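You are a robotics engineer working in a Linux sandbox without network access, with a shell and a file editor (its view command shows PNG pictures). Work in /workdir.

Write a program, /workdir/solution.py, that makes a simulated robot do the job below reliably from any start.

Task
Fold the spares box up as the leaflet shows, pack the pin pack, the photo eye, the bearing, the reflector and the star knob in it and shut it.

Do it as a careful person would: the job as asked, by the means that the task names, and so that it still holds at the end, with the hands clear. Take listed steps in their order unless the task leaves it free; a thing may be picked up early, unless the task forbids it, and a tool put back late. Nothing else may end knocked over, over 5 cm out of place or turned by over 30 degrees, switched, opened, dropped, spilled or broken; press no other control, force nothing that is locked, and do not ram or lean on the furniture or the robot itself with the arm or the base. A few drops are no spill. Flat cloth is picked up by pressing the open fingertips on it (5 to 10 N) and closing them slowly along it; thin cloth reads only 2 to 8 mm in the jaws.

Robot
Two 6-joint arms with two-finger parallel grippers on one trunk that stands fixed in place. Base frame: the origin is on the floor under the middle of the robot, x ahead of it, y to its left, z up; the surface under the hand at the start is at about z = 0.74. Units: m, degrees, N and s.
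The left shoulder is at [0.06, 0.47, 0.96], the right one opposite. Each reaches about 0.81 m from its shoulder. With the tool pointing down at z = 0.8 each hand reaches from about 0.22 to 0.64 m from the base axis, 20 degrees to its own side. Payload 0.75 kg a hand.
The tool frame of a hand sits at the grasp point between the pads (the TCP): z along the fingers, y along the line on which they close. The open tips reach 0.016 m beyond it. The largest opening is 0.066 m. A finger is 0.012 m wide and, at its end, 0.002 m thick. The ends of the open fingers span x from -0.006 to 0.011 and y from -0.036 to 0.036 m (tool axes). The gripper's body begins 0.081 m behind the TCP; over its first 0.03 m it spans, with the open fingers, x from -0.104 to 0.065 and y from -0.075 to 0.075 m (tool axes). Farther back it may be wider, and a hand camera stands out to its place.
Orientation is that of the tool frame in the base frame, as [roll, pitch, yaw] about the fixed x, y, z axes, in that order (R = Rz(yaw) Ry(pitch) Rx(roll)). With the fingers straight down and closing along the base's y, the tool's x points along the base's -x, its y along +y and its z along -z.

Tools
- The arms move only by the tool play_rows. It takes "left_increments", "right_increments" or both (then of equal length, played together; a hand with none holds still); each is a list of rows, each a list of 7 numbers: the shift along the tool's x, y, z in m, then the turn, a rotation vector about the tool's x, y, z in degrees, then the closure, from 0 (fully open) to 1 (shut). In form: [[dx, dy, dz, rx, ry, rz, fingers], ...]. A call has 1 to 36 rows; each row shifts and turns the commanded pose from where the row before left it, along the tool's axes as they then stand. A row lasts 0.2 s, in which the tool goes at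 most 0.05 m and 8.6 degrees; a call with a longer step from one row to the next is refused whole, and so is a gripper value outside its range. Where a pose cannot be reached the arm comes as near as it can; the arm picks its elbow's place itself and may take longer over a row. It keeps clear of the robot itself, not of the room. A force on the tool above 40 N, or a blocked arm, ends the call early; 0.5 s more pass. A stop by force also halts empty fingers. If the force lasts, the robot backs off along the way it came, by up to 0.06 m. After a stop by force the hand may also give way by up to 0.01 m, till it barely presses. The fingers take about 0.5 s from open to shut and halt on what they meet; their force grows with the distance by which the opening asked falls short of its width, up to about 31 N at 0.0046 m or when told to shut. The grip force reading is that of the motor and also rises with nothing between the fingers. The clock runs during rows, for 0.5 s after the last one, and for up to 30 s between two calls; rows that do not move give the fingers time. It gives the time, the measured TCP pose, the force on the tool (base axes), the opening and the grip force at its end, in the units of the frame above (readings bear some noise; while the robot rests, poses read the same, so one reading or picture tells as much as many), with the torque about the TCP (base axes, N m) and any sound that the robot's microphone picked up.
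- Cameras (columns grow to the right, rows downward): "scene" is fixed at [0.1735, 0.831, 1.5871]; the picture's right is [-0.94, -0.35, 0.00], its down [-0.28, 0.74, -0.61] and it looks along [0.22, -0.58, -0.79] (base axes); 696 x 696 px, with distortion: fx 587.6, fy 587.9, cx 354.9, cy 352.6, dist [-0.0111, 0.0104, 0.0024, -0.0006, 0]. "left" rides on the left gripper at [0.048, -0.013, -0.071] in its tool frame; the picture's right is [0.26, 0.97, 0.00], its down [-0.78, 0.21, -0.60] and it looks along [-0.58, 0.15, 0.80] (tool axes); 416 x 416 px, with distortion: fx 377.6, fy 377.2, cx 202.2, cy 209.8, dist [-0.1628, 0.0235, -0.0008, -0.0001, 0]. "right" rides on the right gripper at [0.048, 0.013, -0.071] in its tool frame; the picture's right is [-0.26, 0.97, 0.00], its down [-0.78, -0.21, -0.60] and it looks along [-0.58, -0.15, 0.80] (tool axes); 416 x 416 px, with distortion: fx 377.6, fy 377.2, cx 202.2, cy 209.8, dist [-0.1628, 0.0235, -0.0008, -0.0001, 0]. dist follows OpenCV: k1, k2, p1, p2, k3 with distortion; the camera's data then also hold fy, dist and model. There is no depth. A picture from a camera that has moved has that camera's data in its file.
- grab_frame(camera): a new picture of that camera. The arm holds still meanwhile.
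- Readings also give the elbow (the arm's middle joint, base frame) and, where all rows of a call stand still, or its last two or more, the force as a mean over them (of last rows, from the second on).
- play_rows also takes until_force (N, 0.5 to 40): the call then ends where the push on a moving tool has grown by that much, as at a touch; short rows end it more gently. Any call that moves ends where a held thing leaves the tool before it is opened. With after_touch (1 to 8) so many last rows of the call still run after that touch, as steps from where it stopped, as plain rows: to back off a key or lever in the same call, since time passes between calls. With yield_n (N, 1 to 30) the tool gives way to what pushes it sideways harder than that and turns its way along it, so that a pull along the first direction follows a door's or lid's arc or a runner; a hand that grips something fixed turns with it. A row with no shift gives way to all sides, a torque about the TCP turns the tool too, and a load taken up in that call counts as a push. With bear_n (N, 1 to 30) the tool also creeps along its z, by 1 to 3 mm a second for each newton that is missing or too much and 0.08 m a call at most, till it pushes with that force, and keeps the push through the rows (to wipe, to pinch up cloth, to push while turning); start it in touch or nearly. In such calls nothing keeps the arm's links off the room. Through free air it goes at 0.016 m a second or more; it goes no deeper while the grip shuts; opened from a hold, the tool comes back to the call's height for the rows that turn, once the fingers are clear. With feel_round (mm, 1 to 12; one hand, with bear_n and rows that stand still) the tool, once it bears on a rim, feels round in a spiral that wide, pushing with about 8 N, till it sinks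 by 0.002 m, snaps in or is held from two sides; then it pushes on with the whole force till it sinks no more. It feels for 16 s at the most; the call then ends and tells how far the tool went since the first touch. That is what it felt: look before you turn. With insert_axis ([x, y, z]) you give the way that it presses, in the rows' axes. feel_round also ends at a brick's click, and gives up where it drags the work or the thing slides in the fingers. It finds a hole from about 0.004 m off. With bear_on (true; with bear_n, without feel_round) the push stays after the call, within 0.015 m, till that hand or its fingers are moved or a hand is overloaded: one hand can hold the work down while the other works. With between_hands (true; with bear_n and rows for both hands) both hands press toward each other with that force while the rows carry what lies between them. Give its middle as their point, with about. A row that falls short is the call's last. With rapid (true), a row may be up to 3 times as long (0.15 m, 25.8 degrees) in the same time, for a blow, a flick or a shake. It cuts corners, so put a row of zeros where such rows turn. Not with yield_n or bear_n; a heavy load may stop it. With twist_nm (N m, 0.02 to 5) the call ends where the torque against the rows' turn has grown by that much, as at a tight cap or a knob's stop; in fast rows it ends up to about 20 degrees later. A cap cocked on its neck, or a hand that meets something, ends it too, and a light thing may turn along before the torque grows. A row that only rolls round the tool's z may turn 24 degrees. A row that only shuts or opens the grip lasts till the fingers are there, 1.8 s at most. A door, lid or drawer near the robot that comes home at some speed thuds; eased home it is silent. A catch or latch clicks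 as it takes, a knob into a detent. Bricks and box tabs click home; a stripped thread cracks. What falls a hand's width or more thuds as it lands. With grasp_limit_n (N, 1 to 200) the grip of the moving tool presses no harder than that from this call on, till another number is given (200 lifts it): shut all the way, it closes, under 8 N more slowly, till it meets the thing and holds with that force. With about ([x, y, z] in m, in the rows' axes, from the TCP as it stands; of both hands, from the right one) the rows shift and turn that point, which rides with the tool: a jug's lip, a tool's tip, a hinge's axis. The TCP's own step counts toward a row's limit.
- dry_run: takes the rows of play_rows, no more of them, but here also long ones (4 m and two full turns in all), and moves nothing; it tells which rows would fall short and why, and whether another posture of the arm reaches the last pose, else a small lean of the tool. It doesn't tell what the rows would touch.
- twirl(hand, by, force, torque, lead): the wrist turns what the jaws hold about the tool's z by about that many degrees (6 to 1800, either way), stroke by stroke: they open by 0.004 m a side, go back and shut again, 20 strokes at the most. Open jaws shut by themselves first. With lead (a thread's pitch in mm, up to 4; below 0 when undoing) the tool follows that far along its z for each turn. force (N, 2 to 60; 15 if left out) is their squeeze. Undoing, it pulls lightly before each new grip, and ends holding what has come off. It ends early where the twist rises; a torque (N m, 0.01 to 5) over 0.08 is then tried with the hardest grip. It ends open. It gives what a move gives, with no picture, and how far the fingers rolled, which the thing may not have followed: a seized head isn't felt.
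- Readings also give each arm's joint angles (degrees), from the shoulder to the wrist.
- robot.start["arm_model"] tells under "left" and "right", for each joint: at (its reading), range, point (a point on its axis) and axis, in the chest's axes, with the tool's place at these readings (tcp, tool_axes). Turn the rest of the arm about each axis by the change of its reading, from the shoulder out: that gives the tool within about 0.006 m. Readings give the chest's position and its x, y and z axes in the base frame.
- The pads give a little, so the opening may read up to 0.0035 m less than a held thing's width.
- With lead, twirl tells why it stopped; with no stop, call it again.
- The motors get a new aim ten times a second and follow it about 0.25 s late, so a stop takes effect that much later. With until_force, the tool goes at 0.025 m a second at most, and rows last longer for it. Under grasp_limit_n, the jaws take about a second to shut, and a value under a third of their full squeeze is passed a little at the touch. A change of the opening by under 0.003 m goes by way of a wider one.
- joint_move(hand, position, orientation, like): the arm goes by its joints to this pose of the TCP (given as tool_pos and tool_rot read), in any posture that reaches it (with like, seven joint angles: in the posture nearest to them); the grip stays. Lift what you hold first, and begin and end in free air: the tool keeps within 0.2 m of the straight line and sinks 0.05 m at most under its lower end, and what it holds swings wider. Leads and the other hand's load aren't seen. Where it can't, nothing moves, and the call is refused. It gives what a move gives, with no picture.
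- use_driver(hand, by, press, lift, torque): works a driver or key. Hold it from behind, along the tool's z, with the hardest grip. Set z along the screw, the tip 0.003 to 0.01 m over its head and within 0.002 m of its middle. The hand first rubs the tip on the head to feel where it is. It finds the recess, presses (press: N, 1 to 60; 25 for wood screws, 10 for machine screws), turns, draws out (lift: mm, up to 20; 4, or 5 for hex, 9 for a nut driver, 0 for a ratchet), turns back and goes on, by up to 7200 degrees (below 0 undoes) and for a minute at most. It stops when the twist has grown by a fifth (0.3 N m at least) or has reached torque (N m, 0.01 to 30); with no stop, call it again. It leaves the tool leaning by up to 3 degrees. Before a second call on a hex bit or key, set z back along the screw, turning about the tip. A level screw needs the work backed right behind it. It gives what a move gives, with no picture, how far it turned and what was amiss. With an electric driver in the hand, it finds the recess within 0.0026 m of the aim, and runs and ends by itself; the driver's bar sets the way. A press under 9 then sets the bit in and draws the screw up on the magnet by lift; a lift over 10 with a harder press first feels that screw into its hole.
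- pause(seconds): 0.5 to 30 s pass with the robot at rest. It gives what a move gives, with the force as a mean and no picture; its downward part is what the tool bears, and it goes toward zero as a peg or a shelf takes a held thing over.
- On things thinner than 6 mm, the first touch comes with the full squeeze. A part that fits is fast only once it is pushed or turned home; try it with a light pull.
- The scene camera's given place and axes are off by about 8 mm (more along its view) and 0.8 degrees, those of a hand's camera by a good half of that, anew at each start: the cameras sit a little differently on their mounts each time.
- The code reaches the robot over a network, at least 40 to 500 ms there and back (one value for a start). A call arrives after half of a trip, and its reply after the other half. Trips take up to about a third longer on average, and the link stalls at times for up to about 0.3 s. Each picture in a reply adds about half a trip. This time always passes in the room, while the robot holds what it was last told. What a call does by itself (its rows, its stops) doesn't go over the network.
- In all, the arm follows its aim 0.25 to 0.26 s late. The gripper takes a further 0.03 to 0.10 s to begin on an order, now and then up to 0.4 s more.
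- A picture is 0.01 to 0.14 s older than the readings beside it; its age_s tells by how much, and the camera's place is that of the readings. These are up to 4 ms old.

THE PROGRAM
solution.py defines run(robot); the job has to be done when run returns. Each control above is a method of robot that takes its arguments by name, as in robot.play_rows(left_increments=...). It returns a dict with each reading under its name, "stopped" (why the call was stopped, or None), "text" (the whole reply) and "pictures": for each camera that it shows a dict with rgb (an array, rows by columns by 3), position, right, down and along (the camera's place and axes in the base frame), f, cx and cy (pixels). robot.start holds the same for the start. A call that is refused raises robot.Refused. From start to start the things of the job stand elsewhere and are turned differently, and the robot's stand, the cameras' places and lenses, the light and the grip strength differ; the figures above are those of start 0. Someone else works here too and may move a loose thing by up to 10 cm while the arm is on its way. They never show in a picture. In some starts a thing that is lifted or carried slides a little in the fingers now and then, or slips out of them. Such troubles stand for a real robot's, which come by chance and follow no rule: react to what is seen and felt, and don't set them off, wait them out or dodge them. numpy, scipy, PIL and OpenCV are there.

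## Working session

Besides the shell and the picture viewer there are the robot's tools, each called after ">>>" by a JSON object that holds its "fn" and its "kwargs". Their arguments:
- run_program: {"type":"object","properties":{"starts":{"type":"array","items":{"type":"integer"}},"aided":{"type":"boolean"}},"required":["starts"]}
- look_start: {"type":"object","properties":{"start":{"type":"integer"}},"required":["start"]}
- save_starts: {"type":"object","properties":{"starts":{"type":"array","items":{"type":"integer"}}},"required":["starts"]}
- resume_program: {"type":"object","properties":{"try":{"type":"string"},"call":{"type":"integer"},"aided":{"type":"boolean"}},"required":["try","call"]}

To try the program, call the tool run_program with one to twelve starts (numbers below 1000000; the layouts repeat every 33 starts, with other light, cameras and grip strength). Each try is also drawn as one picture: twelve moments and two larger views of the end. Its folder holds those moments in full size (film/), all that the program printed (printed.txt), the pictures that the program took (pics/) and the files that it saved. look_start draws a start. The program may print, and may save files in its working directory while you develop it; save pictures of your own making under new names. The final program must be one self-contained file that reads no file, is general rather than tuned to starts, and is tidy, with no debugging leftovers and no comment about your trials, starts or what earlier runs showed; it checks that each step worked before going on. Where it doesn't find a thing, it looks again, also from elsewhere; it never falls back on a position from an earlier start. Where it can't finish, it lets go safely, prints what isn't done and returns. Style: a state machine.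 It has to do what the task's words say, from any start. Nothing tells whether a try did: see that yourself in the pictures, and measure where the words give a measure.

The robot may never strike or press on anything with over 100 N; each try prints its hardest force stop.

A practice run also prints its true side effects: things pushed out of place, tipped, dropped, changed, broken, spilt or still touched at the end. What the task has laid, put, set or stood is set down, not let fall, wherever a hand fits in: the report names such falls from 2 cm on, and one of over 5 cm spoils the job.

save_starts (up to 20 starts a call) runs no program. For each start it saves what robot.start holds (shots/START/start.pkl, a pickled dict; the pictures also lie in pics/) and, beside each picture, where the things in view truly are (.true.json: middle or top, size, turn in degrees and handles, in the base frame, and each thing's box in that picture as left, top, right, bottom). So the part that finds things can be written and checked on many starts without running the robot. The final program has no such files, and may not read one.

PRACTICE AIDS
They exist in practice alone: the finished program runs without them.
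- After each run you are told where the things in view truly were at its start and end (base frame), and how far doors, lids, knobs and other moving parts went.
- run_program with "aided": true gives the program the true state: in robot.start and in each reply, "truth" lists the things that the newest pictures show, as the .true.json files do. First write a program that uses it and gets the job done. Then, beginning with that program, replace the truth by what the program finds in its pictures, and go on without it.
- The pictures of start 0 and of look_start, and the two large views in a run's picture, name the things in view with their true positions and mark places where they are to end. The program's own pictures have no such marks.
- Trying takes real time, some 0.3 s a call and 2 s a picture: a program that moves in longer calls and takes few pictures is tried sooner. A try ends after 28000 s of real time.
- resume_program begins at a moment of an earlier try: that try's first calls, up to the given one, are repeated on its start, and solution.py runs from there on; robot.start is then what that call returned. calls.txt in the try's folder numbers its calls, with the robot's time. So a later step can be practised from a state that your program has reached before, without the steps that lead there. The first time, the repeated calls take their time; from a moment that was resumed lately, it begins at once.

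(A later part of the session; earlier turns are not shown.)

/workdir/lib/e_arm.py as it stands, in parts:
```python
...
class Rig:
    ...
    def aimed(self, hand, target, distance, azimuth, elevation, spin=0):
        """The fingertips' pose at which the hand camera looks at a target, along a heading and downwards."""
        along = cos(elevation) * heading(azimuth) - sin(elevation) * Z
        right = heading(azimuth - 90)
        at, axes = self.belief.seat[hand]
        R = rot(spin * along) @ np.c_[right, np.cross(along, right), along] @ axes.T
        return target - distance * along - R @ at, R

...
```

```bash
cd /workdir; cat lib/f_fold.py lib/x_dev.py dev/prim.py dev/e16.py dev/e15.py
```

```text
# ---------------------------------------------------------------- folding a flap that lies on the table, with one hand

class Crease:
    """The upright plane across a crease whose parent panel lies on the table: u points outwards, z up.

    The inner finger stands on the parent and the outer finger works the flap. Roll swings the tips outwards.
    """

    def __init__(self, box, hand, name, along):
        parent, at, out, outline = PANELS[name]
        self.length = (np.subtract(outline, at) @ out).max()
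        R, t = box.frames()[parent]
        self.origin = (t + R @ (vec(*at, 0) + along * vec(-out[1], out[0], 0))) * (1, 1, 0)
        self.heading = bearing(R @ vec(*out, 0))
        facing = bearing(self.origin - SHOULDER[hand])
        self.side = 1 if abs(wrap(self.heading - 90 - facing)) < 90 else -1
        self.pitch = 0

    def point(self, u, z):
        return self.origin + u * heading(self.heading) + z * Z

    def axes(self, roll):
        return tool(self.heading - 90 * self.side, roll, self.heading) @ rot(self.pitch * max(0, roll) / 42 * Y)

    def force(self, inwards, down):
        return -inwards * heading(self.heading) - down * Z

    def inner(self, u, z, roll, width, gap=None, push=None):
        """The waypoint that puts the inner finger's tip at (u, z)."""
        tip = self.point(u + width / 2 * cos(roll), z + width / 2 * sin(roll))
        return to(tip, self.axes(roll), width if gap is None else gap, push)

    def outer(self, u, z, roll, width, push=None):
        return self.inner(u - width * cos(roll), z - width * sin(roll), roll, width, None, push)

    def skin(self, fold, radius=None):
        """(u, z) of the flap's outer face, at its edge or at a radius."""
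        radius = self.length if radius is None else radius
        return vec(radius * cos(fold) + CARD / 2 * sin(fold), CARD / 2 + radius * sin(fold) - CARD / 2 * cos(fold))

    def contact(self, inside, fold, roll):
        """The gap at which the outer finger meets the flap, and how far above its tip the flap's edge then is."""
        u, z = self.skin(fold) + (inside, -CARD)
        width, depth = u * cos(roll) + z * sin(roll), z * cos(roll) - u * sin(roll)
        if fold - roll > 90:
            width = (inside * sin(fold) + CARD / 2) / sin(fold - roll)
        return width, depth

    def rolling(self, inside, fold, roll, rolls):
        """The folds that the flap passes when its edge sticks to the rolling outer finger."""
        folds = np.arange(0.0, 135, 0.25)
        depth = self.contact(inside, fold, roll)[1]
        return [folds[np.argmin([abs(self.contact(inside, f, r)[1] - depth) for f in folds])] for r in rolls]


import pickle
np.set_printoptions(precision=1,suppress=True,linewidth=200)
TN={'left side':'side-','right side':'side+','left front ear':'front ear-','right front ear':'front ear+','left back ear':'back ear-','right back ear':'back ear+','front wall':'front','wall top':'top','inner wall':'inner','back wall':'back','lid':'lid','left lid wing':'wing-','right lid wing':'wing+','lid flap':'flap'}
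PARTN=('pin pack','photo eye','bearing','reflector','star knob')
class Spy:
    def __init__(s,robot): s.r=robot; s.start=robot.start; s.Refused=robot.Refused; s.log=[]; s.parts={}; s.last=robot.start; s.tag=''; s.fold=dict.fromkeys(CREASES,0.0); s.box=None; s.n=0; s.note(robot.start); s.belief=None
    def note(s,r):
        s.seen={}
        for t in r.get('truth',[]):
            if t['name'] in PARTN: s.parts[t['name']]=t
            if t['name']=='spares box': s.box=t
            elif t['name'][11:] in TN: s.seen[TN[t['name'][11:]]]=t['now']
        s.fold.update(s.seen)
    def __getattr__(s,name):
        def call(**kw):
            r=getattr(s.r,name)(**kw); s.n+=1
            if name=='grab_frame':
                s.note(r); c=kw['camera']
                s.log.append(dict(tag=s.tag,cam=c,pic=r['pictures'][c],n=s.n,last={k:v for k,v in s.last.items() if k not in('pictures','text','truth')},truth={t['name']:t for t in r.get('truth',[])},belief=(s.belief.x.copy(),s.belief.P.copy(),s.belief.seat) if s.belief else None))
            else:
                s.last=r
                for l in r['text'].split('\n'):
                    if not l.startswith(('time:','left_','right_','chest','stops so')) and 'joints allow' not in l: print(f'  MSG#{s.n}',l[:200])
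            return r
        return call
def tell(g,tag,cam='scene',hands=()):
    s=g.robot; s.tag=tag; v=g.picture(cam); b=s.box
    t=''.join(f" | {h[0]} p{g.belief.box.local(g.arm[h].pose[0])} o{g.arm[h].opening:.1f} f{g.arm[h].squeeze:.0f} F{g.arm[h].force.round().astype(int)}" for h in hands)
    print(f"#{s.n} {tag}: {[round(c*1000) for c in b['centre']]} y{b['yaw']:.0f} t{b['tilt']}",' '.join(f'{k}={a:.1f}' for k,a in s.seen.items() if abs(a)>1)+t)
    return v
def truebox(g):
    b=g.robot.box; return Box(np.r_[from_metres(b['centre'])[:2],0],rot(b['yaw']*Z),g.robot.fold)
REST={'left':(vec(300,700,220),tool(30)),'right':(vec(330,-330,230),tool(0))}
def rest(g,h,height=90): g.travel(h,*REST[h],66,height)
def calibrate(g,hands=HANDS):
    B=g.belief
    for h in hands:
        g.picture('scene'); t=truebox(g); B.expect_box(t.p,t.yaw,1,0.5,0.05)
        T=t.at(0,-70 if abs(t.yaw)<90 or h=='left' else 200); az=bearing(T-SHOULDER[h]); first=True
        opts=[(d,g.aimed(h,T,d,az+da,el,spin)) for d in (230,300,380,460) for da in (0,-30,30,-60,60) for el in (60,45,33) for spin in (0,-40,40,-80,80)]
        opts=[(d,o,inverse(h,*o)[3:]) for d,o in opts if room(h,*o)>10 and 240<o[0][0]<520 and o[0][2]>90 and -o[1][2,2]>cos(40) and abs(inverse(h,*o)[5])<100]; used=[]
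        for k in range(3):
            d,(p,R),q=max(opts,key=lambda o:-o[0]/4+(min(np.linalg.norm(o[2]-u) for u in used) if used else -abs(o[2][2])-abs(o[2][0]))); used.append(q)
            g.travel(h,p,R); g.robot.tag='cal'; v=g.picture(h)
            if first: ok=B.fit_fingertips(v,66)
            best=None
            for d in ([(0,0),(3,0),(-3,0),(0,2),(0,-2)] if first else [(0,0)]):
                c=B.copy(); c.x[OFFSET[h]][3:5]+=d; m=c.fit([v])
                if best is None or m[0]-m[1]>best[0][0]-best[0][1]: best=(m,c)
                if m[0]>5*m[1]: break
            B.x,B.P=best[1].x,best[1].P; first=False; g.arm[h].settle()
            print('cal',h,p,ok,best[0],B.x[OFFSET[h]],B.x[MOUNT[h]][:3])
        rest(g,h)
def check(g,name,**extra):
    g.readings=g.robot.pause(seconds=0.5); s=g.robot; B=g.belief
    st=dict(n=s.n,B=dict(B.__dict__),arms={h:{k:v for k,v in a.__dict__.items() if k!='rig'} for h,a in g.arm.items()},fold=s.fold,box=s.box,extra=extra)
    pickle.dump(st,open(f'ck_{name}.pkl','wb')); print(f'CHECK {name} at call {s.n}')
def run(robot):
    spy=Spy(robot)
    if RESUME:
        import base64; st=pickle.loads(base64.b64decode(RESUME))
        g=Rig.__new__(Rig); g.robot=spy; g.readings=robot.start; g.belief=Belief.__new__(Belief); g.belief.__dict__=st['B']; g.arm={}
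        for h,d in st['arms'].items(): a=g.arm[h]=Arm.__new__(Arm); a.__dict__=d; a.rig=g
        spy.fold,spy.box,spy.n={**dict.fromkeys(CREASES,0.0),**st["fold"]},st['box'],st['n']; g.extra=st['extra']
    else: g=Rig(spy)
    spy.belief=g.belief
    try: main(g)
    finally: pickle.dump(spy.log,open('log.pkl','wb'))
def look(g,h,shift=3,turn=1):
    g.belief.expect_box(shift=shift,turn=turn); g.robot.tag='look'; v=g.picture(h)
    for k,a in g.robot.fold.items(): g.belief.expect_fold(k,a,0.5)
    return g.belief.fit([v])
def look(g,*cams):
    B=g.belief; g.robot.tag='look'; vs=[g.picture(c) for c in cams]; t=truebox(g)
    B.expect_box(t.p,t.yaw,1,0.6)
    for k,a in g.robot.fold.items(): B.expect_fold(k,a,0.5)
    return B.fit(vs)
LEVEL=-1.7
def crease_of(g,h,name,along):
    c=Crease(g.belief.box,h,'top' if name=='inner' else name,along)
    if name=='inner': c.length=50.5
    def score(pitch):
        c.pitch=pitch; return min(12,min(room(h,*c.inner(-25,3,r,50)[:2]) for r in range(0,45,6)))-abs(pitch)/20
    c.pitch=max((0,10,-10,20,-20),key=score)
    return c
def foldof(g,name):
    f=g.robot.fold
    return f['top']+0.87*f['inner'] if name=='inner' else f[name]
def approach(g,h,name,along,inside,roll):
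    a=g.arm[h]; fold=foldof(g,name); c=crease_of(g,h,name,along); top=c.length*sin(min(fold,90))
    w=c.inner(-inside,max(70,top+40),roll,66); g.travel(h,*w[:3],height=70)
    look(g,h,'scene'); c=crease_of(g,h,name,along)
    g.move(**{h:[c.inner(-inside,top+10,roll,66)]},free=True); m=look(g,h)
    return crease_of(g,h,name,along)
def stroke(g,h,name,along,P=19,H=4,N=10.5,top=42,dip=-4.3,turn=2.5,quiet=False):
    a=g.arm[h]; fold=foldof(g,name); c=crease_of(g,h,name,along)
    r0=-1.5 if fold<8 else 0; inside=min(62-c.skin(fold)[0],42)
    c=approach(g,h,name,along,inside,r0)
    g.move(**{h:[c.inner(-inside,6,r0,66)]}); g.move(**{h:[c.inner(-inside,3,r0,66),to(push=-P*Z)]},stride=4)
    w=c.contact(inside,fold,r0)[0]
    g.move(**{h:[c.inner(-inside,3,r0,w,w-5),to(),to(),to()]},grasp_limit_n=N); w0=a.opening
    if not quiet: tell(g,f'{name} shut want {w:.1f}',h,[h])
    inside+=w0+1.5-w; path=[]; lead=min(w0-4,a.gap); extra=4
    if fold<8:
        inside-=2; w=w0-0.5; extra=6
        path=[c.inner(-inside,3,r,w,lead-d) for r,d in ((-3,0),(dip,0),(dip,0),(-3.3,1.2),(-2.3,2.4),(-1,3.6))]; lead-=3.6
    rs=np.linspace(r0,top,9)[1:]; fs=c.rolling(inside,fold,-2.8 if fold<8 else 0,rs) if fold<32 else np.linspace(fold,135,9)[1:]
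    for f,r in zip(fs,rs):
        w=c.contact(inside,f,r)[0]; path.append(c.inner(-inside,3,r,w,min(lead,w-np.interp(f-r,[40,65],[extra+r/10,0])),c.force(H*min(1,(r+3)/20),P)))
    g.move(**{h:path},turn=turn); tell(g,f'{name} w0 {w0:.1f} want {fs[-1]} gap {a.gap:.0f}',h,[h])
    g.move(**{h:[c.inner(-inside,3,top-8,min(66,w+14),None,-10*Z),c.inner(-inside,3,10,66),c.inner(-inside,3,0,66,66,0),c.inner(-inside,70,0,66)]},free=True)
    if quiet: g.picture(h)
    else: tell(g,'released',h)
def flatten(g,h,name,along,P=21,hold=0,last=172):
    a=g.arm[h]; fold=foldof(g,name); c=crease_of(g,h,name,along)
    inside=min(62-c.skin(fold)[0],c.length+4); c=approach(g,h,name,along,inside,0)
    g.move(**{h:[c.inner(-inside,6,0,66)]}); g.move(**{h:[c.inner(-inside,3,0,66),to(push=-P*Z)]},stride=4)
    fs=np.linspace(fold,last,15); rs=np.interp(fs,[fold,115,150,172],[0,40,40,15])
    path=[c.inner(-inside,3,r,min(66,c.contact(inside,f,r)[0]),None,c.force(np.interp(f,[fold,100,135,160],[0,4,4,0]),P)) for f,r in zip(fs,rs)]
    for k in (0,5,10):
        g.move(**{h:path[k:k+5]},turn=3,grasp_limit_n=200); tell(g,f'{name} to {fs[k+4]:.0f} gap {a.gap:.0f}',h,[h])
    if hold: g.readings=g.robot.pause(seconds=hold)
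    g.move(**{h:[c.inner(-inside,3,r,min(66,c.contact(inside,f,r)[0]),None,-P*Z) for f,r in ((140,28),(110,20),(85,5))]+[c.inner(-inside,3,0,66,66,0),c.inner(-inside,70,0,66)]},free=True)
    tell(g,'released',h)
def crease(g,h,name,along=0,**kw):
    for k in range(5):
        if g.robot.fold[name]>(58 if name[0]=='s' else 48): return flatten(g,h,name,along,**kw)
        stroke(g,h,name,along)

def grasp(h,p,yaws):
    opts=[]
    az=bearing(p-SHOULDER[h])
    for y in yaws:
        for pitch in range(-50,51,10):
            for roll in (0,-8,8):
                R=tool(y)@rot(pitch*Y)@rot(roll*X); m=min(room(h,p,R),room(h,p+50*Z,R))
                if pitch>-35 or True: opts.append((min(m,10)-abs(pitch)/10-abs(roll)/3-abs(wrap(y-az))/100,y,R))
    return max(opts,key=lambda o:o[0])
def shift_part(g,h,name,dest):
    t=g.robot.parts[name]; p=from_metres(t['centre']); p[2]=4; a=g.arm[h]
    yaws=[t['yaw'],t['yaw']+180] if name not in('bearing','star knob') else [bearing(p-SHOULDER[h])]
    _,y,R=grasp(h,p,yaws); g.travel(h,p+50*Z,R,66); g.move(**{h:[to(p)]},stride=12); g.move(**{h:[to(gap=0),to(),to()]},grasp_limit_n=15)
    R2=max([rot((d-y)*Z)@R for d in (90,-90)],key=lambda R:room(h,dest,R))
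    g.travel(h,dest+15*Z,R2,None,50); g.move(**{h:[to(dest+5*Z)]},stride=4); g.move(**{h:[to(gap=66),to(),to(),to(dest+60*Z)]},free=True)
def carry(g,h,name,along,dest,yaw):
    a=g.arm[h]; look(g,'scene'); c=Crease(g.belief.box,h,name,along); f=g.robot.fold[name]
    w=to(c.point(*c.skin(f,20)-(1.5,0)),c.axes(f-90)); g.travel(h,w[0]-45*w[1][:,2],w[1],40); look(g,h)
    c=Crease(g.belief.box,h,name,along); w=to(c.point(*c.skin(f,20)-(1.5,0)),c.axes(f-90))
    g.move(**{h:[w]},stride=10); g.move(**{h:[to(gap=0),to(),to()]},grasp_limit_n=200); b=g.belief.box; path=[]
    for t in np.linspace(0,1,12):
        T=rot(t*wrap(yaw-b.yaw)*Z); path.append(to(b.p+t*(dest-b.p)+T@(w[0]-b.p)+5*Z,T@w[1]))
    g.move(**{h:path+[to(path[-1][0]-5*Z)]},stride=15,turn=4); g.move(**{h:[to(gap=40),to(),to(),to(a.p-60*a.R[:,2])]},free=True); tell(g,'carried',h)
def press_at(g,h,x,y,R,P=15,z=3):
    b=g.belief.box; p=b.at(x,y,z); R=b.R@R
    g.travel(h,p+50*Z,R,0); g.move(**{h:[to(p+4*Z)]},stride=12); g.move(**{h:[to(p),to(push=-P*Z)]},stride=4)
def let_go(g,h):
    a=g.arm[h]; g.move(**{h:[to(push=0),to(a.p+80*Z)]},free=True)
def ear(g,h,end,s,rho=34,z=14):
    a=g.arm[h]; mark='+' if s>0 else '-'; name=f"{'back' if end>0 else 'front'} ear{mark}"
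    def path():
        b=g.belief.box; out=45*cos(g.robot.fold['side'+mark]); hx=86.5+out*z/45
        R=b.R@tool(-90*end); pts=[]
        for e in (-25,0,20,40,60,80,100,120,140,155):
            x=hx-rho*sin(e)+np.interp(e,[-25,40,100,155],[5,5,0,-1]); y=76+rho*cos(e)
            gap=max(0,86.5+out+8-x) if e>0 else 0
            pts.append(to(b.at(s*(x+gap/2),end*y,z),R,gap))
        return pts,to(b.at(s*(hx-3),end*(76-rho*0.85),z),R,0)
    pts,_=path(); g.travel(h,pts[0][0]+55*Z,pts[0][1],0); look(g,h); pts,last=path()
    g.move(**{h:[to(pts[0][0]+40*Z),pts[0]]},stride=12,free=True)
    g.move(**{h:pts[1:6]},stride=7,grasp_limit_n=200); tell(g,name+' 80',h,[h])
    g.move(**{h:pts[6:]},stride=7); tell(g,name+' 155',h,[h])
    g.move(**{h:[last,to(),to()]},stride=4); tell(g,name+' shut',h,[h])
    g.move(**{h:pts[:4:-1]+[to(pts[5][0]+55*Z)]},stride=9,free=True); tell(g,'released',h)
def main(g):
    calibrate(g,['left'])
    for name in ('inner','flap','wing+','wing-','side-','side+'):
        try: stroke(g,'left',name,0,quiet=True)
        except Trouble as e: print(name,e); g.arm['left'].halt(); g.move(left=[to(g.arm['left'].p+60*Z,gap=66)],free=True)
def main(g):
    for name in ('wing+','wing-','side-'):
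        crease(g,'left',name,last=150 if name[0]=='s' else 172,hold=10)
    rest(g,'left'); check(g,'creased'); calibrate(g,['right'])
    for n,d in (('photo eye',(270,-280)),('pin pack',(480,-290)),('star knob',(400,-310)),('reflector',(620,-280))):
        g.picture('scene'); shift_part(g,'right',n,vec(*d,0))
    rest(g,'right'); carry(g,'left','side-',0,vec(355,10,0),0); check(g,'carried')
```

View /workdir/start0/pics/000_scene.png

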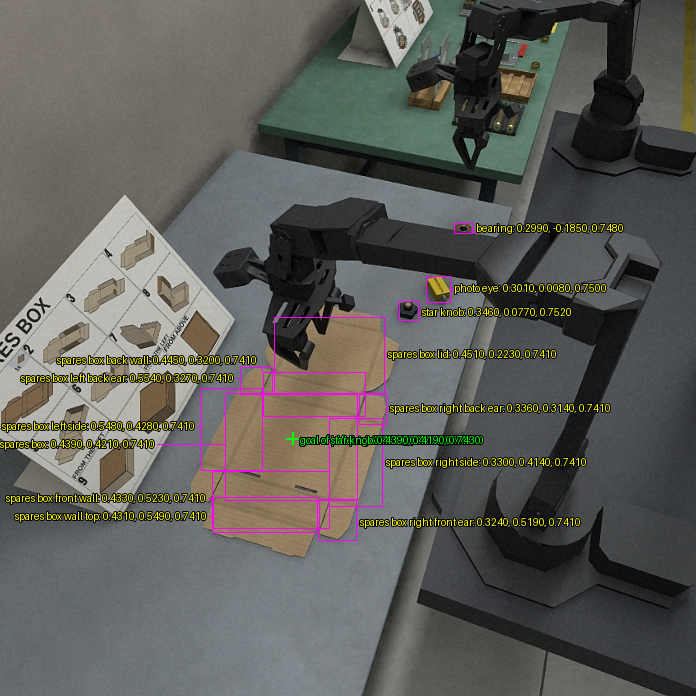

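```bash
cd /workdir; cat tmp/ld.py tmp/mont.py; ls shots/5 shots/5/pics; cat shots/5/pics/*scene.true.json | head -c 3000
```

```text
import pickle,glob,sys,time
for f in sorted(glob.glob('/workdir/lib/[a-w]_*.py')): exec(compile(open(f).read(),f,'exec'))
np.set_printoptions(precision=1,suppress=True,linewidth=200)
from PIL import Image
sys.path.insert(0,'/workdir/tmp')
from mont import mont
def draw(view,box,scale=2):
    im=cv2.resize(view.rgb,None,fx=scale,fy=scale,interpolation=cv2.INTER_CUBIC)
    P,uv,n,pa=visible_rim(box,view)
    for a in uv: cv2.circle(im,tuple(np.round((a+.5)*scale-.5).astype(int)),1,(255,0,255),-1)
    return im
def readpose(last,h):
    R=Rotation.from_euler('xyz',last[h+'_tool_rot'],degrees=True).as_matrix(); return from_metres(last[h+'_tool_pos'])+16*R[:,2],R
def fitcam(view,box,sp=8,sr=4,reaches=(40,40,30,20,20,12,8,5,3,3)):
    tot=np.zeros(6); W=np.diag(1/np.r_[[sp]*3,[sr]*3]**2); piv=view.p+view.R[:,2]*95
    for r in reaches:
        P,uv,n,pa=visible_rim(box,view)
        if len(P)<5: return 0,0,np.eye(6)*99
        off,ok,hid=find_borders(view,uv,n,r)
        J=-rigid_columns(pixel_slopes(view,P,n),P,piv); d=np.zeros(6)
        for k in range(4):
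            s=max(r/5,.6); w=ok/(1+((off-J@d)/s)**2)/s**2/4
            H=J.T@(J*w[:,None])+W; d=np.linalg.solve(H,J.T@(w*off)-W@tot)
        tot+=d; D=rot(d[3:]); view.p=piv+d[:3]+D@(view.p-piv); view.R=D@view.R; piv=piv+d[:3]
    good=ok&(abs(off)<1.2)
    return good.sum(),good.sum()/max(1,(~hid).sum()),np.linalg.inv(H)
import pickle,sys,numpy as np
from PIL import Image, ImageDraw
def mont(ims,labels,cols=4,size=416,out='/workdir/tmp/a.png'):
    rows=(len(ims)+cols-1)//cols
    o=Image.new('RGB',(size*min(cols,len(ims)),size*rows))
    for i,(a,l) in enumerate(zip(ims,labels)):
        a=Image.fromarray(a).resize((size,size),Image.LANCZOS); ImageDraw.Draw(a).text((4,4),l,fill=(255,255,0),font_size=15); o.paste(a,(size*(i%cols),size*(i//cols)))
    o.save(out)
if __name__=='__main__':
    L=pickle.load(open(sys.argv[1]+'/log.pkl','rb')); cams=sys.argv[2].split(','); cols=int(sys.argv[3]) if len(sys.argv)>3 else 4
    size=int(sys.argv[4]) if len(sys.argv)>4 else 400
    S=[(i,e) for i,e in enumerate(L) if e['cam'] in cams or str(i) in cams]
    if len(sys.argv)>5:
        x,y,w=map(int,sys.argv[5].split(','))
        cut=lambda e: e['pic']['rgb'][y:y+w,x:x+w] if e['cam']=='scene' else e['pic']['rgb']
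    else: cut=lambda e: e['pic']['rgb']
    mont([cut(e) for i,e in S],[f"{i} {e['cam'][0]} {e['tag']}" for i,e in S],cols,size)
shots/5:
pics
start.pkl

shots/5/pics:
000_left.json
000_left.png
000_left.true.json
000_right.json
000_right.png
000_right.true.json
000_scene.json
000_scene.png
000_scene.true.json
{"time_s": 0.0, "things": [{"name": "spares box", "centre": [0.39, 0.252, 0.741], "size": [0.173, 0.158, 0.003], "yaw": -12.0, "tilt": 0, "foot_top_z": [0.74, 0.743], "box": [251, 307, 398, 419]}, {"name": "pin pack", "centre": [0.293, -0.069, 0.751], "size": [0.09, 0.028, 0.022], "yaw": 50.0, "tilt": 0, "foot_top_z": [0.74, 0.762], "box": [383, 519, 410, 593]}, {"name": "spares box inside", "top": [0.39, 0.253, 0.743], "size": [0.146, 0.121], "yaw": -12.0}, {"name": "photo eye", "centre": [0.428, 0.016, 0.75], "size": [0.058, 0.03, 0.02], "yaw": 73.0, "tilt": 0, "foot_top_z": [0.74, 0.76], "box": [424, 445, 457, 480]}, {"name": "reflector", "centre": [0.452, -0.184, 0.748], "size": [0.05, 0.036, 0.016], "yaw": -18.0, "tilt": 0, "foot_top_z": [0.74, 0.756], "box": [542, 541, 571, 577]}, {"name": "star knob", "centre": [0.42, -0.085, 0.752], "size": [0.037, 0.038, 0.024], "yaw": 73.0, "tilt": 0, "foot_top_z": [0.74, 0.764], "box": [465, 501, 484, 531]}, {"name": "spares box front wall", "centre": [0.368, 0.152, 0.741], "moves": "turns", "axis": [-0.98, 0.21, 0.0], "pivot": [0.373, 0.174, 0.741], "now": -0.0, "shut_open": [90.0, 0.0], "box": [287, 381, 411, 445]}, {"name": "spares box wall top", "centre": [0.363, 0.127, 0.741], "moves": "turns", "axis": [-0.98, 0.21, 0.0], "pivot": [0.364, 0.13, 0.741], "now": -0.0, "shut_open": [90.0, 0.0], "box": [300, 405, 410, 447]}, {"name": "spares box inner wall", "centre": [0.357, 0.102, 0.741], "handles": [[0.354, 0.088, 0.741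]], "moves": "turns", "axis": [-0.98, 0.21, 0.0], "pivot": [0.362, 0.124, 0.741], "now": 0.0, "shut_open": [90.0, 0.0], "box": [301, 409, 420, 471]}, {"name": "spares box left front ear", "centre": [0.261, 0.173, 0.741], "handles": [[0.266, 0.149, 0.741]], "moves": "turns", "axis": [-0.98, 0.21, 0.0], "pivot": [0.267, 0.201, 0.741], "now": -0.0, "shut_open": [90.0, 0.0], "box": [258, 417, 298, 458]}, {"name": "spares box right front ear", "centre": [0.474, 0.127, 0.741], "handles": [[0.465, 0.106, 0.741]], "moves": "turns", "axis": [-0.98, 0.21, 0.0], "pivot": [0.481, 0.154, 0.741], "now": -0.0, "shut_open": [90.0, 0.0], "box": [399, 370, 433, 409]}, {"name": "spares box left side", "centre": [0.283, 0.275, 0.741], "moves": "turns", "axis": [0.21, 0.98, 0.0], "pivot": [0.305, 0.27, 0.741], "now": 0.0, "shut_open": [90.0, 0.0], "box": [224, 337, 286, 428]}, {"name": "spares box right side", "centre": [0.497, 0.228, 0.741], "moves": "turns", "axis": [-0.21, -0.98, 0.0], "pivot": [0.474, 0.233, 0.741], "now": 0.0, "shut_open": [90.0, 0.0], "box": [359, 295, 424, 379]}, {"name": "spares box back wall", "centre": [0.411, 0.351, 0.741], "moves": "turns", "axis": [0.98, -0.21, 0.0], "pivot": [0.407, 0.329, 0.741], "now": -0.0, "shut_open": [90.0, 0.0], "box": [242, 283, 353, 336]}, {"name": "spares box left back ear", "centre": [0.305, 0.373, 0.741], "handles": [[0.318, 0.39, 0.741]], "moves": "turns", "axis": [0.98, -0.21, 0.0], "pivot": [0.299, 0.349, 0.741], "now": 0.0, "shut_open": [90.0
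```

```bash
cd /workdir; sed -i 's/right = heading(azimuth - 90)/right = heading(azimuth + 90)/' lib/e_arm.py
cat > tmp/fake.py <<'E'
"""dry run of solution.py with an ideal robot: catches python errors and reach problems. usage: fake.py START"""
import pickle,sys,copy,numpy as np,json
from scipy.spatial.transform import Rotation as Ro
class Fake:
    class Refused(Exception): pass
    def __init__(s,n):
        s.start=pickle.load(open(f'/workdir/shots/{n}/start.pkl','rb')); s.r={k:v for k,v in s.start.items() if k not in('pictures','arm_model')}
        s.truth=json.load(open(f'/workdir/shots/{n}/pics/000_scene.true.json'))['things']; s.start['truth']=s.truth; s.rows=0
        s.seat={}
        for h in('left','right'):
            R=s.R(h); P=s.start['pictures'][h]; s.seat[h]={k:R.T@(np.array(P[k])-(np.array(s.r[h+'_tool_pos']) if k=='position' else 0)) for k in('position','right','down','along')}
    def R(s,h): return Ro.from_euler('xyz',s.r[h+'_tool_rot'],degrees=True).as_matrix()
    def out(s): return dict(s.r,stopped=None,text='',pictures={},truth=s.truth)
    def play_rows(s,**kw):
        for h in('left','right'):
            for row in kw.get(h+'_increments',[]):
                assert np.all(np.isfinite(row))
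                R=s.R(h); s.r[h+'_tool_pos']=list(np.array(s.r[h+'_tool_pos'])+R@row[:3]); s.r[h+'_tool_rot']=list(Ro.from_matrix(R@Ro.from_rotvec(row[3:6],degrees=True).as_matrix()).as_euler('xyz',degrees=True)); s.r[h+'_opening']=0.066*(1-row[6]); s.rows+=1
        return s.out()
    def pause(s,**kw): return s.out()
    def grab_frame(s,camera):
        P=dict(s.start['pictures'][camera])
        if camera!='scene':
            R=s.R(camera)
            for k,v in s.seat[camera].items(): P[k]=list(R@v+(np.array(s.r[camera+'_tool_pos']) if k=='position' else 0))
            P['rgb']=np.full_like(P['rgb'],128); P['rgb'][::2,::2]=100
        return dict(s.out(),pictures={camera:P})
if __name__=='__main__':
    import os; os.chdir('/tmp'); G={}; exec(compile(open('/workdir/solution.py').read(),'solution.py','exec'),G)
    G['Belief'].fit=lambda s,v,**k:(100,0); G['Belief'].fit_fingertips=lambda s,v,o:True
    for n in sys.argv[1:]:
        f=Fake(int(n)); print('== start',n); G['run'](f); print('rows',f.rows)
E
./mk e16.py; python tmp/fake.py 5 22 31 2>&1 | tail -40
```

```text
  MSG#27 
  MSG#28 
  MSG#29 
  MSG#30 
#31 flap w0 57.1 want 65.5 gap 38: [409, 270, 741] y-12 t0  | l p[ -7.2 258.2   2.4] o37.9 f0 F[-1  1  0]
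  MSG#32 
  MSG#34 
  MSG#37 
  MSG#39 
  MSG#40 
  MSG#41 
  MSG#42 
#43 wing+ w0 57.1 want 67.25 gap 37: [409, 270, 741] y-12 t0  | l p[ 61.3 196.7  -5.3] o37.3 f0 F[-1  1  0]
  MSG#44 
  MSG#46 
  MSG#49 
  MSG#51 
  MSG#52 
  MSG#53 
  MSG#54 
#55 wing- w0 57.1 want 67.25 gap 37: [409, 270, 741] y-12 t0  | l p[-72.5 199.7   9.6] o37.3 f0 F[-1  1  0]
  MSG#56 
  MSG#58 
  MSG#59 
  MSG#62 
  MSG#64 
  MSG#65 
  MSG#66 
  MSG#67 
#68 side- w0 57.1 want 55.0 gap 42: [409, 270, 741] y-12 t0  | l p[-86.4   0.9  10.9] o41.5 f0 F[-1  1  0]
  MSG#69 
  MSG#71 
  MSG#74 
  MSG#76 
  MSG#77 
  MSG#78 
  MSG#79 
#80 side+ w0 57.1 want 55.0 gap 42: [409, 270, 741] y-12 t0  | l p[74.2  4.2 -6.2] o41.5 f0 F[-1  1  0]
  MSG#81 
rows 587
```

```bash
cd /workdir; sed -i "s/if not l.startswith((/if l and not l.startswith((/" lib/x_dev.py; ./mk e16.py; python tmp/fake.py 5 22 31 2>&1 | grep -v "^#" | tail -20
```

```text
== start 5
cal left [319.7 234.4 107.5] True (100, 0) [0. 0. 0. 0. 0. 0.] [0. 0. 0.]
cal left [307.9 154.2 108.8] True (100, 0) [0. 0. 0. 0. 0. 0.] [0. 0. 0.]
cal left [398.4 253.3 108.9] True (100, 0) [0. 0. 0. 0. 0. 0.] [0. 0. 0.]
rows 590
== start 22
cal left [399.3 201.8 108. ] True (100, 0) [0. 0. 0. 0. 0. 0.] [0. 0. 0.]
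cal left [392.3 120.2 109.2] True (100, 0) [0. 0. 0. 0. 0. 0.] [0. 0. 0.]
cal left [394.5 317.4  99.8] True (100, 0) [0. 0. 0. 0. 0. 0.] [0. 0. 0.]
rows 511
== start 31
cal left [336.2 248.7 107.8] True (100, 0) [0. 0. 0. 0. 0. 0.] [0. 0. 0.]
cal left [329.  168.8 109. ] True (100, 0) [0. 0. 0. 0. 0. 0.] [0. 0. 0.]
cal left [412.7 272.1 109.2] True (100, 0) [0. 0. 0. 0. 0. 0.] [0. 0. 0.]
rows 587
```

>>> {"fn": "run_program", "kwargs": {"starts": [5,31], "aided": true}}

```text
start 5: the program ran to its end; ended at 160 s after 82 calls; force stops 0; side effects: none; picture: runs/034_start5/film.png
truly, at the start (base frame, m): spares box middle [0.39, 0.252, 0.741], turned -12.0 degrees; pin pack middle [0.293, -0.069, 0.751], turned 50.0 degrees; spares box inside top [0.39, 0.253, 0.743], turned -12.0 degrees; photo eye middle [0.428, 0.016, 0.75], turned 73.0 degrees; reflector middle [0.452, -0.184, 0.748], turned -18.0 degrees; star knob middle [0.42, -0.085, 0.752], turned 73.0 degrees; spares box front wall middle [0.368, 0.152, 0.741], turned to -0.0 degrees (shut 90.0, open 0.0); spares box wall top middle [0.363, 0.127, 0.741], turned to -0.0 degrees (shut 90.0, open 0.0); spares box inner wall middle [0.357, 0.102, 0.741], turned to 0.0 degrees (shut 90.0, open 0.0); spares box left front ear middle [0.261, 0.173, 0.741], turned to -0.0 degrees (shut 90.0, open 0.0); spares box right front ear middle [0.474, 0.127, 0.741], turned to -0.0 degrees (shut 90.0, open 0.0); spares box left side middle [0.283, 0.275, 0.741], turned to 0.0 degrees (shut 90.0, open 0.0); spares box right side middle [0.497, 0.228, 0.741], turned to 0.0 degrees (shut 90.0, open 0.0); spares box back wall middle [0.411, 0.351, 0.741], turned to -0.0 degrees (shut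 90.0, open 0.0); spares box left back ear middle [0.305, 0.373, 0.741], turned to 0.0 degrees (shut 90.0, open 0.0); spares box right back ear middle [0.518, 0.327, 0.741], turned to 0.0 degrees (shut 90.0, open 0.0)
truly, at the end (base frame, m): spares box middle [0.385, 0.254, 0.742], turned -11.0 degrees; pin pack middle [0.293, -0.069, 0.751], turned 50.0 degrees; spares box inside top [0.385, 0.256, 0.743], turned -11.0 degrees; photo eye middle [0.428, 0.016, 0.75], turned 73.0 degrees; bearing middle [0.51, 0.016, 0.748], turned -91.0 degrees; reflector middle [0.452, -0.184, 0.748], turned -18.0 degrees; star knob middle [0.42, -0.085, 0.752], turned 73.0 degrees; spares box right side middle [0.492, 0.233, 0.742], turned to 1.2 degrees (shut 90.0, open 0.0); spares box right back ear middle [0.512, 0.332, 0.742], turned to 0.1 degrees (shut 90.0, open 0.0); spares box right front ear middle [0.471, 0.131, 0.742], turned to 0.4 degrees (shut 90.0, open 0.0); spares box back wall middle [0.405, 0.354, 0.742], turned to 0.0 degrees (shut 90.0, open 0.0); spares box front wall middle [0.365, 0.155, 0.742], turned to 0.5 degrees (shut 90.0, open 0.0); spares box wall top middle [0.36, 0.129, 0.742], turned to 0.8 degrees (shut 90.0, open 0.0); spares box inner wall middle [0.355, 0.104, 0.743], turned to 0.3 degrees (shut 90.0, open 0.0); spares box right lid wing middle [0.522, 0.432, 0.742], turned to 1.4 degrees (shut 90.0, open 0.0); leaflet middle [0.728, 0.193, 0.873], turned -87.0 degrees
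truly, parts that move: spares box front wall turns from 90 (shut) to 0 (open) degrees: -0 at the start, -0.1 to 0.5 on the way, 0.5 at the end; spares box wall top turns from 90 (shut) to 0 (open) degrees: -0 at the start, -0 to 1.1 on the way, 0.8 at the end; spares box inner wall turns from 90 (shut) to 0 (open) degrees: 0 at the start, 0 to 0.3 on the way, 0.3 at the end; spares box left front ear turns from 90 (shut) to 0 (open) degrees: -0 at the start, -0 to 0.3 on the way, 0.3 at the end; spares box right front ear turns from 90 (shut) to 0 (open) degrees: -0 at the start, -0 to 0.4 on the way, 0.4 at the end; spares box left side turns from 90 (shut) to 0 (open) degrees: 0 at the start, 0 to 1.2 on the way, 1.2 at the end; spares box right side turns from 90 (shut) to 0 (open) degrees: 0 at the start, 0 to 1.2 on the way, 1.2 at the end; spares box back wall turns from 90 (shut) to 0 (open) degrees: -0 at the start, -0.2 to 0.1 on the way, 0 at the end
cal left [319.7 234.4 107.5] True (172, 11) [-0.   0.3 -0.  -1.1  0.5  0.2] [-4.5  1.5  1.1]
cal left [307.9 154.2 108.8] True (193, 28) [-0.3  0.4 -0.4 -0.6  1.2 -0.4] [-4.6  0.5  1.6]
cal left [398.4 253.3 108.9] True (204, 45) [-0.2  0.5 -0.4 -0.7  1.2  0. ] [-4.6  0.9  1.9]
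#19 inner w0 62.8 want 54.0 gap 47: [390, 254, 741] y-12 t0 top=1.1 | l p[  -2.2 -133.6   18.9] o48.3 f0 F[ 0 -7 18]
#31 flap w0 61.4 want 70.75 gap 40: [387, 258, 742] y-12 t0  | l p[ -1.3 268.3  16.3] o39.8 f0 F[-1  7 17]
#43 wing+ w0 61.6 want 73.25 gap 39: [384, 255, 742] y-12 t0 wing+=1.5 | l p[ 76.5 201.9  16.9] o39.8 f0 F[ 9 -1 17]
#55 wing- w0 61.4 want 73.25 gap 39: [381, 255, 742] y-11 t0 wing+=1.4 | l p[-78.1 199.   15. ] o38.6 f0 F[-9  1 17]
#68 side- w0 61.0 want 58.75 gap 44: [385, 254, 741] y-11 t0 side-=1.2 | l p[-93.4   1.2  16.7] o43.0 f0 F[-12   6  20]
#80 side+ w0 59.3 want 57.25 gap 43: [389, 253, 741] y-11 t0 side+=1.2 side-=1.2 wing+=1.4 | l p[91.6  0.  17.2] o39.8 f0 F[ 5 -2 17]

start 31: the program ran to its end; ended at 154 s after 82 calls; force stops 0; side effects: none; picture: runs/034_start31/film.png
truly, at the start (base frame, m): spares box middle [0.409, 0.27, 0.741], turned -12.0 degrees; pin pack middle [0.464, -0.107, 0.751], turned 67.0 degrees; spares box inside top [0.41, 0.272, 0.743], turned -12.0 degrees; photo eye middle [0.319, -0.023, 0.75], turned 149.0 degrees; bearing middle [0.56, -0.153, 0.748], turned -94.0 degrees; reflector middle [0.452, 0.03, 0.748], turned 21.0 degrees; star knob middle [0.312, 0.052, 0.752], turned 5.0 degrees; spares box left side middle [0.303, 0.294, 0.741], turned to 0.0 degrees (shut 90.0, open 0.0); spares box left front ear middle [0.281, 0.192, 0.741], turned to -0.0 degrees (shut 90.0, open 0.0); spares box front wall middle [0.387, 0.171, 0.741], turned to -0.0 degrees (shut 90.0, open 0.0); spares box wall top middle [0.382, 0.145, 0.741], turned to -0.0 degrees (shut 90.0, open 0.0); spares box inner wall middle [0.376, 0.12, 0.741], turned to 0.0 degrees (shut 90.0, open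 0.0); spares box left back ear middle [0.325, 0.392, 0.741], turned to 0.0 degrees (shut 90.0, open 0.0); spares box back wall middle [0.431, 0.369, 0.741], turned to -0.0 degrees (shut 90.0, open 0.0); spares box right side middle [0.516, 0.246, 0.741], turned to 0.0 degrees (shut 90.0, open 0.0); spares box right front ear middle [0.493, 0.145, 0.741], turned to -0.0 degrees (shut 90.0, open 0.0)
truly, at the end (base frame, m): spares box middle [0.37, 0.282, 0.741], turned -11.0 degrees; pin pack middle [0.464, -0.107, 0.751], turned 67.0 degrees; spares box inside top [0.37, 0.284, 0.743], turned -11.0 degrees; photo eye middle [0.319, -0.023, 0.75], turned 149.0 degrees; bearing middle [0.56, -0.153, 0.748], turned -94.0 degrees; reflector middle [0.452, 0.03, 0.748], turned 21.0 degrees; star knob middle [0.312, 0.052, 0.752], turned 5.0 degrees; spares box right side middle [0.476, 0.263, 0.749], turned to 18.9 degrees (shut 90.0, open 0.0); spares box right front ear middle [0.457, 0.16, 0.749], turned to 0.1 degrees (shut 90.0, open 0.0); spares box right back ear middle [0.494, 0.362, 0.749], turned to 0.1 degrees (shut 90.0, open 0.0); spares box front wall middle [0.351, 0.182, 0.742], turned to 0.2 degrees (shut 90.0, open 0.0); spares box back wall middle [0.388, 0.382, 0.741], turned to 0.0 degrees (shut 90.0, open 0.0); spares box wall top middle [0.346, 0.157, 0.742], turned to 7.4 degrees (shut 90.0, open 0.0); spares box inner wall middle [0.342, 0.132, 0.746], turned to 0.1 degrees (shut 90.0, open 0.0); spares box right lid wing middle [0.503, 0.462, 0.748], turned to 21.3 degrees (shut 90.0, open 0.0); spares box left side middle [0.265, 0.302, 0.752], turned to 28.6 degrees (shut 90.0, open 0.0)
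truly, parts that move: spares box left side turns from 90 (shut) to 0 (open) degrees: 0 at the start, 0 to 62.4 on the way, 28.6 at the end; spares box left front ear turns from 90 (shut) to 0 (open) degrees: -0 at the start, -0 to 0.5 on the way, 0.4 at the end; spares box front wall turns from 90 (shut) to 0 (open) degrees: -0 at the start, -0.2 to 0.2 on the way, 0.2 at the end; spares box wall top turns from 90 (shut) to 0 (open) degrees: -0 at the start, -0 to 7.4 on the way, 7.4 at the end; spares box inner wall turns from 90 (shut) to 0 (open) degrees: 0 at the start, -0.1 to 0.1 on the way, 0.1 at the end; spares box left back ear turns from 90 (shut) to 0 (open) degrees: 0 at the start, 0 to 0.2 on the way, 0.2 at the end; spares box back wall turns from 90 (shut) to 0 (open) degrees: -0 at the start, -0.5 to 0.2 on the way, 0 at the end; spares box right side turns from 90 (shut) to 0 (open) degrees: 0 at the start, 0 to 18.9 on the way, 18.9 at the end
cal left [336.2 248.7 107.8] True (209, 13) [-0.6 -0.2  0.   2.6 -0.7  1.1] [ 6.2 -2.  -3.6]
cal left [329.  168.8 109. ] True (219, 40) [-0.7 -0.2  0.1  2.7 -0.9  1.1] [ 6.5 -2.2 -3.5]
cal left [412.7 272.1 109.2] True (191, 60) [-0.7 -0.2  0.3  2.7 -1.3  1.1] [ 6.3 -2.4 -3.5]
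#19 inner w0 61.6 want 53.0 gap 46: [412, 278, 742] y-14 t0 top=7.4 | l p[  -0.9 -133.8   18.3] o44.8 f0 F[ 3 -8 14]
#31 flap w0 60.0 want 69.0 gap 39: [411, 281, 742] y-13 t0  | l p[  0.3 268.1  16.6] o39.6 f0 F[ 4  5 17]
  MSG#42 stopped in row 30 (left hand): the held thing left the tool; the commanded pose is now the measured one
#43 wing+ w0 63.2 want 75.25 gap 40: [386, 281, 742] y-12 t0 wing+=21.3 | l p[ 73.7 198.1  16.6] o39.2 f0 F[0 0 3]
#55 wing- w0 59.6 want 70.75 gap 38: [383, 281, 742] y-11 t0 wing+=21.3 | l p[-78.7 200.4  16.5] o37.6 f0 F[-10   1  22]
#68 side- w0 62.0 want 59.75 gap 44: [387, 280, 741] y-12 t0 side-=62.4 top=7.4 | l p[-88.1  -1.8  21.4] o53.2 f9 F[-11   4  28]
  MSG#79 stopped in row 30 (left hand): the held thing left the tool; the commanded pose is now the measured one
#80 side+ w0 62.4 want 60.25 gap 45: [376, 279, 741] y-10 t0 side+=18.9 top=7.4 side-=28.6 wing+=21.3 | l p[89.6  0.5 18.1] o44.0 f0 F[-2  0  2]
```

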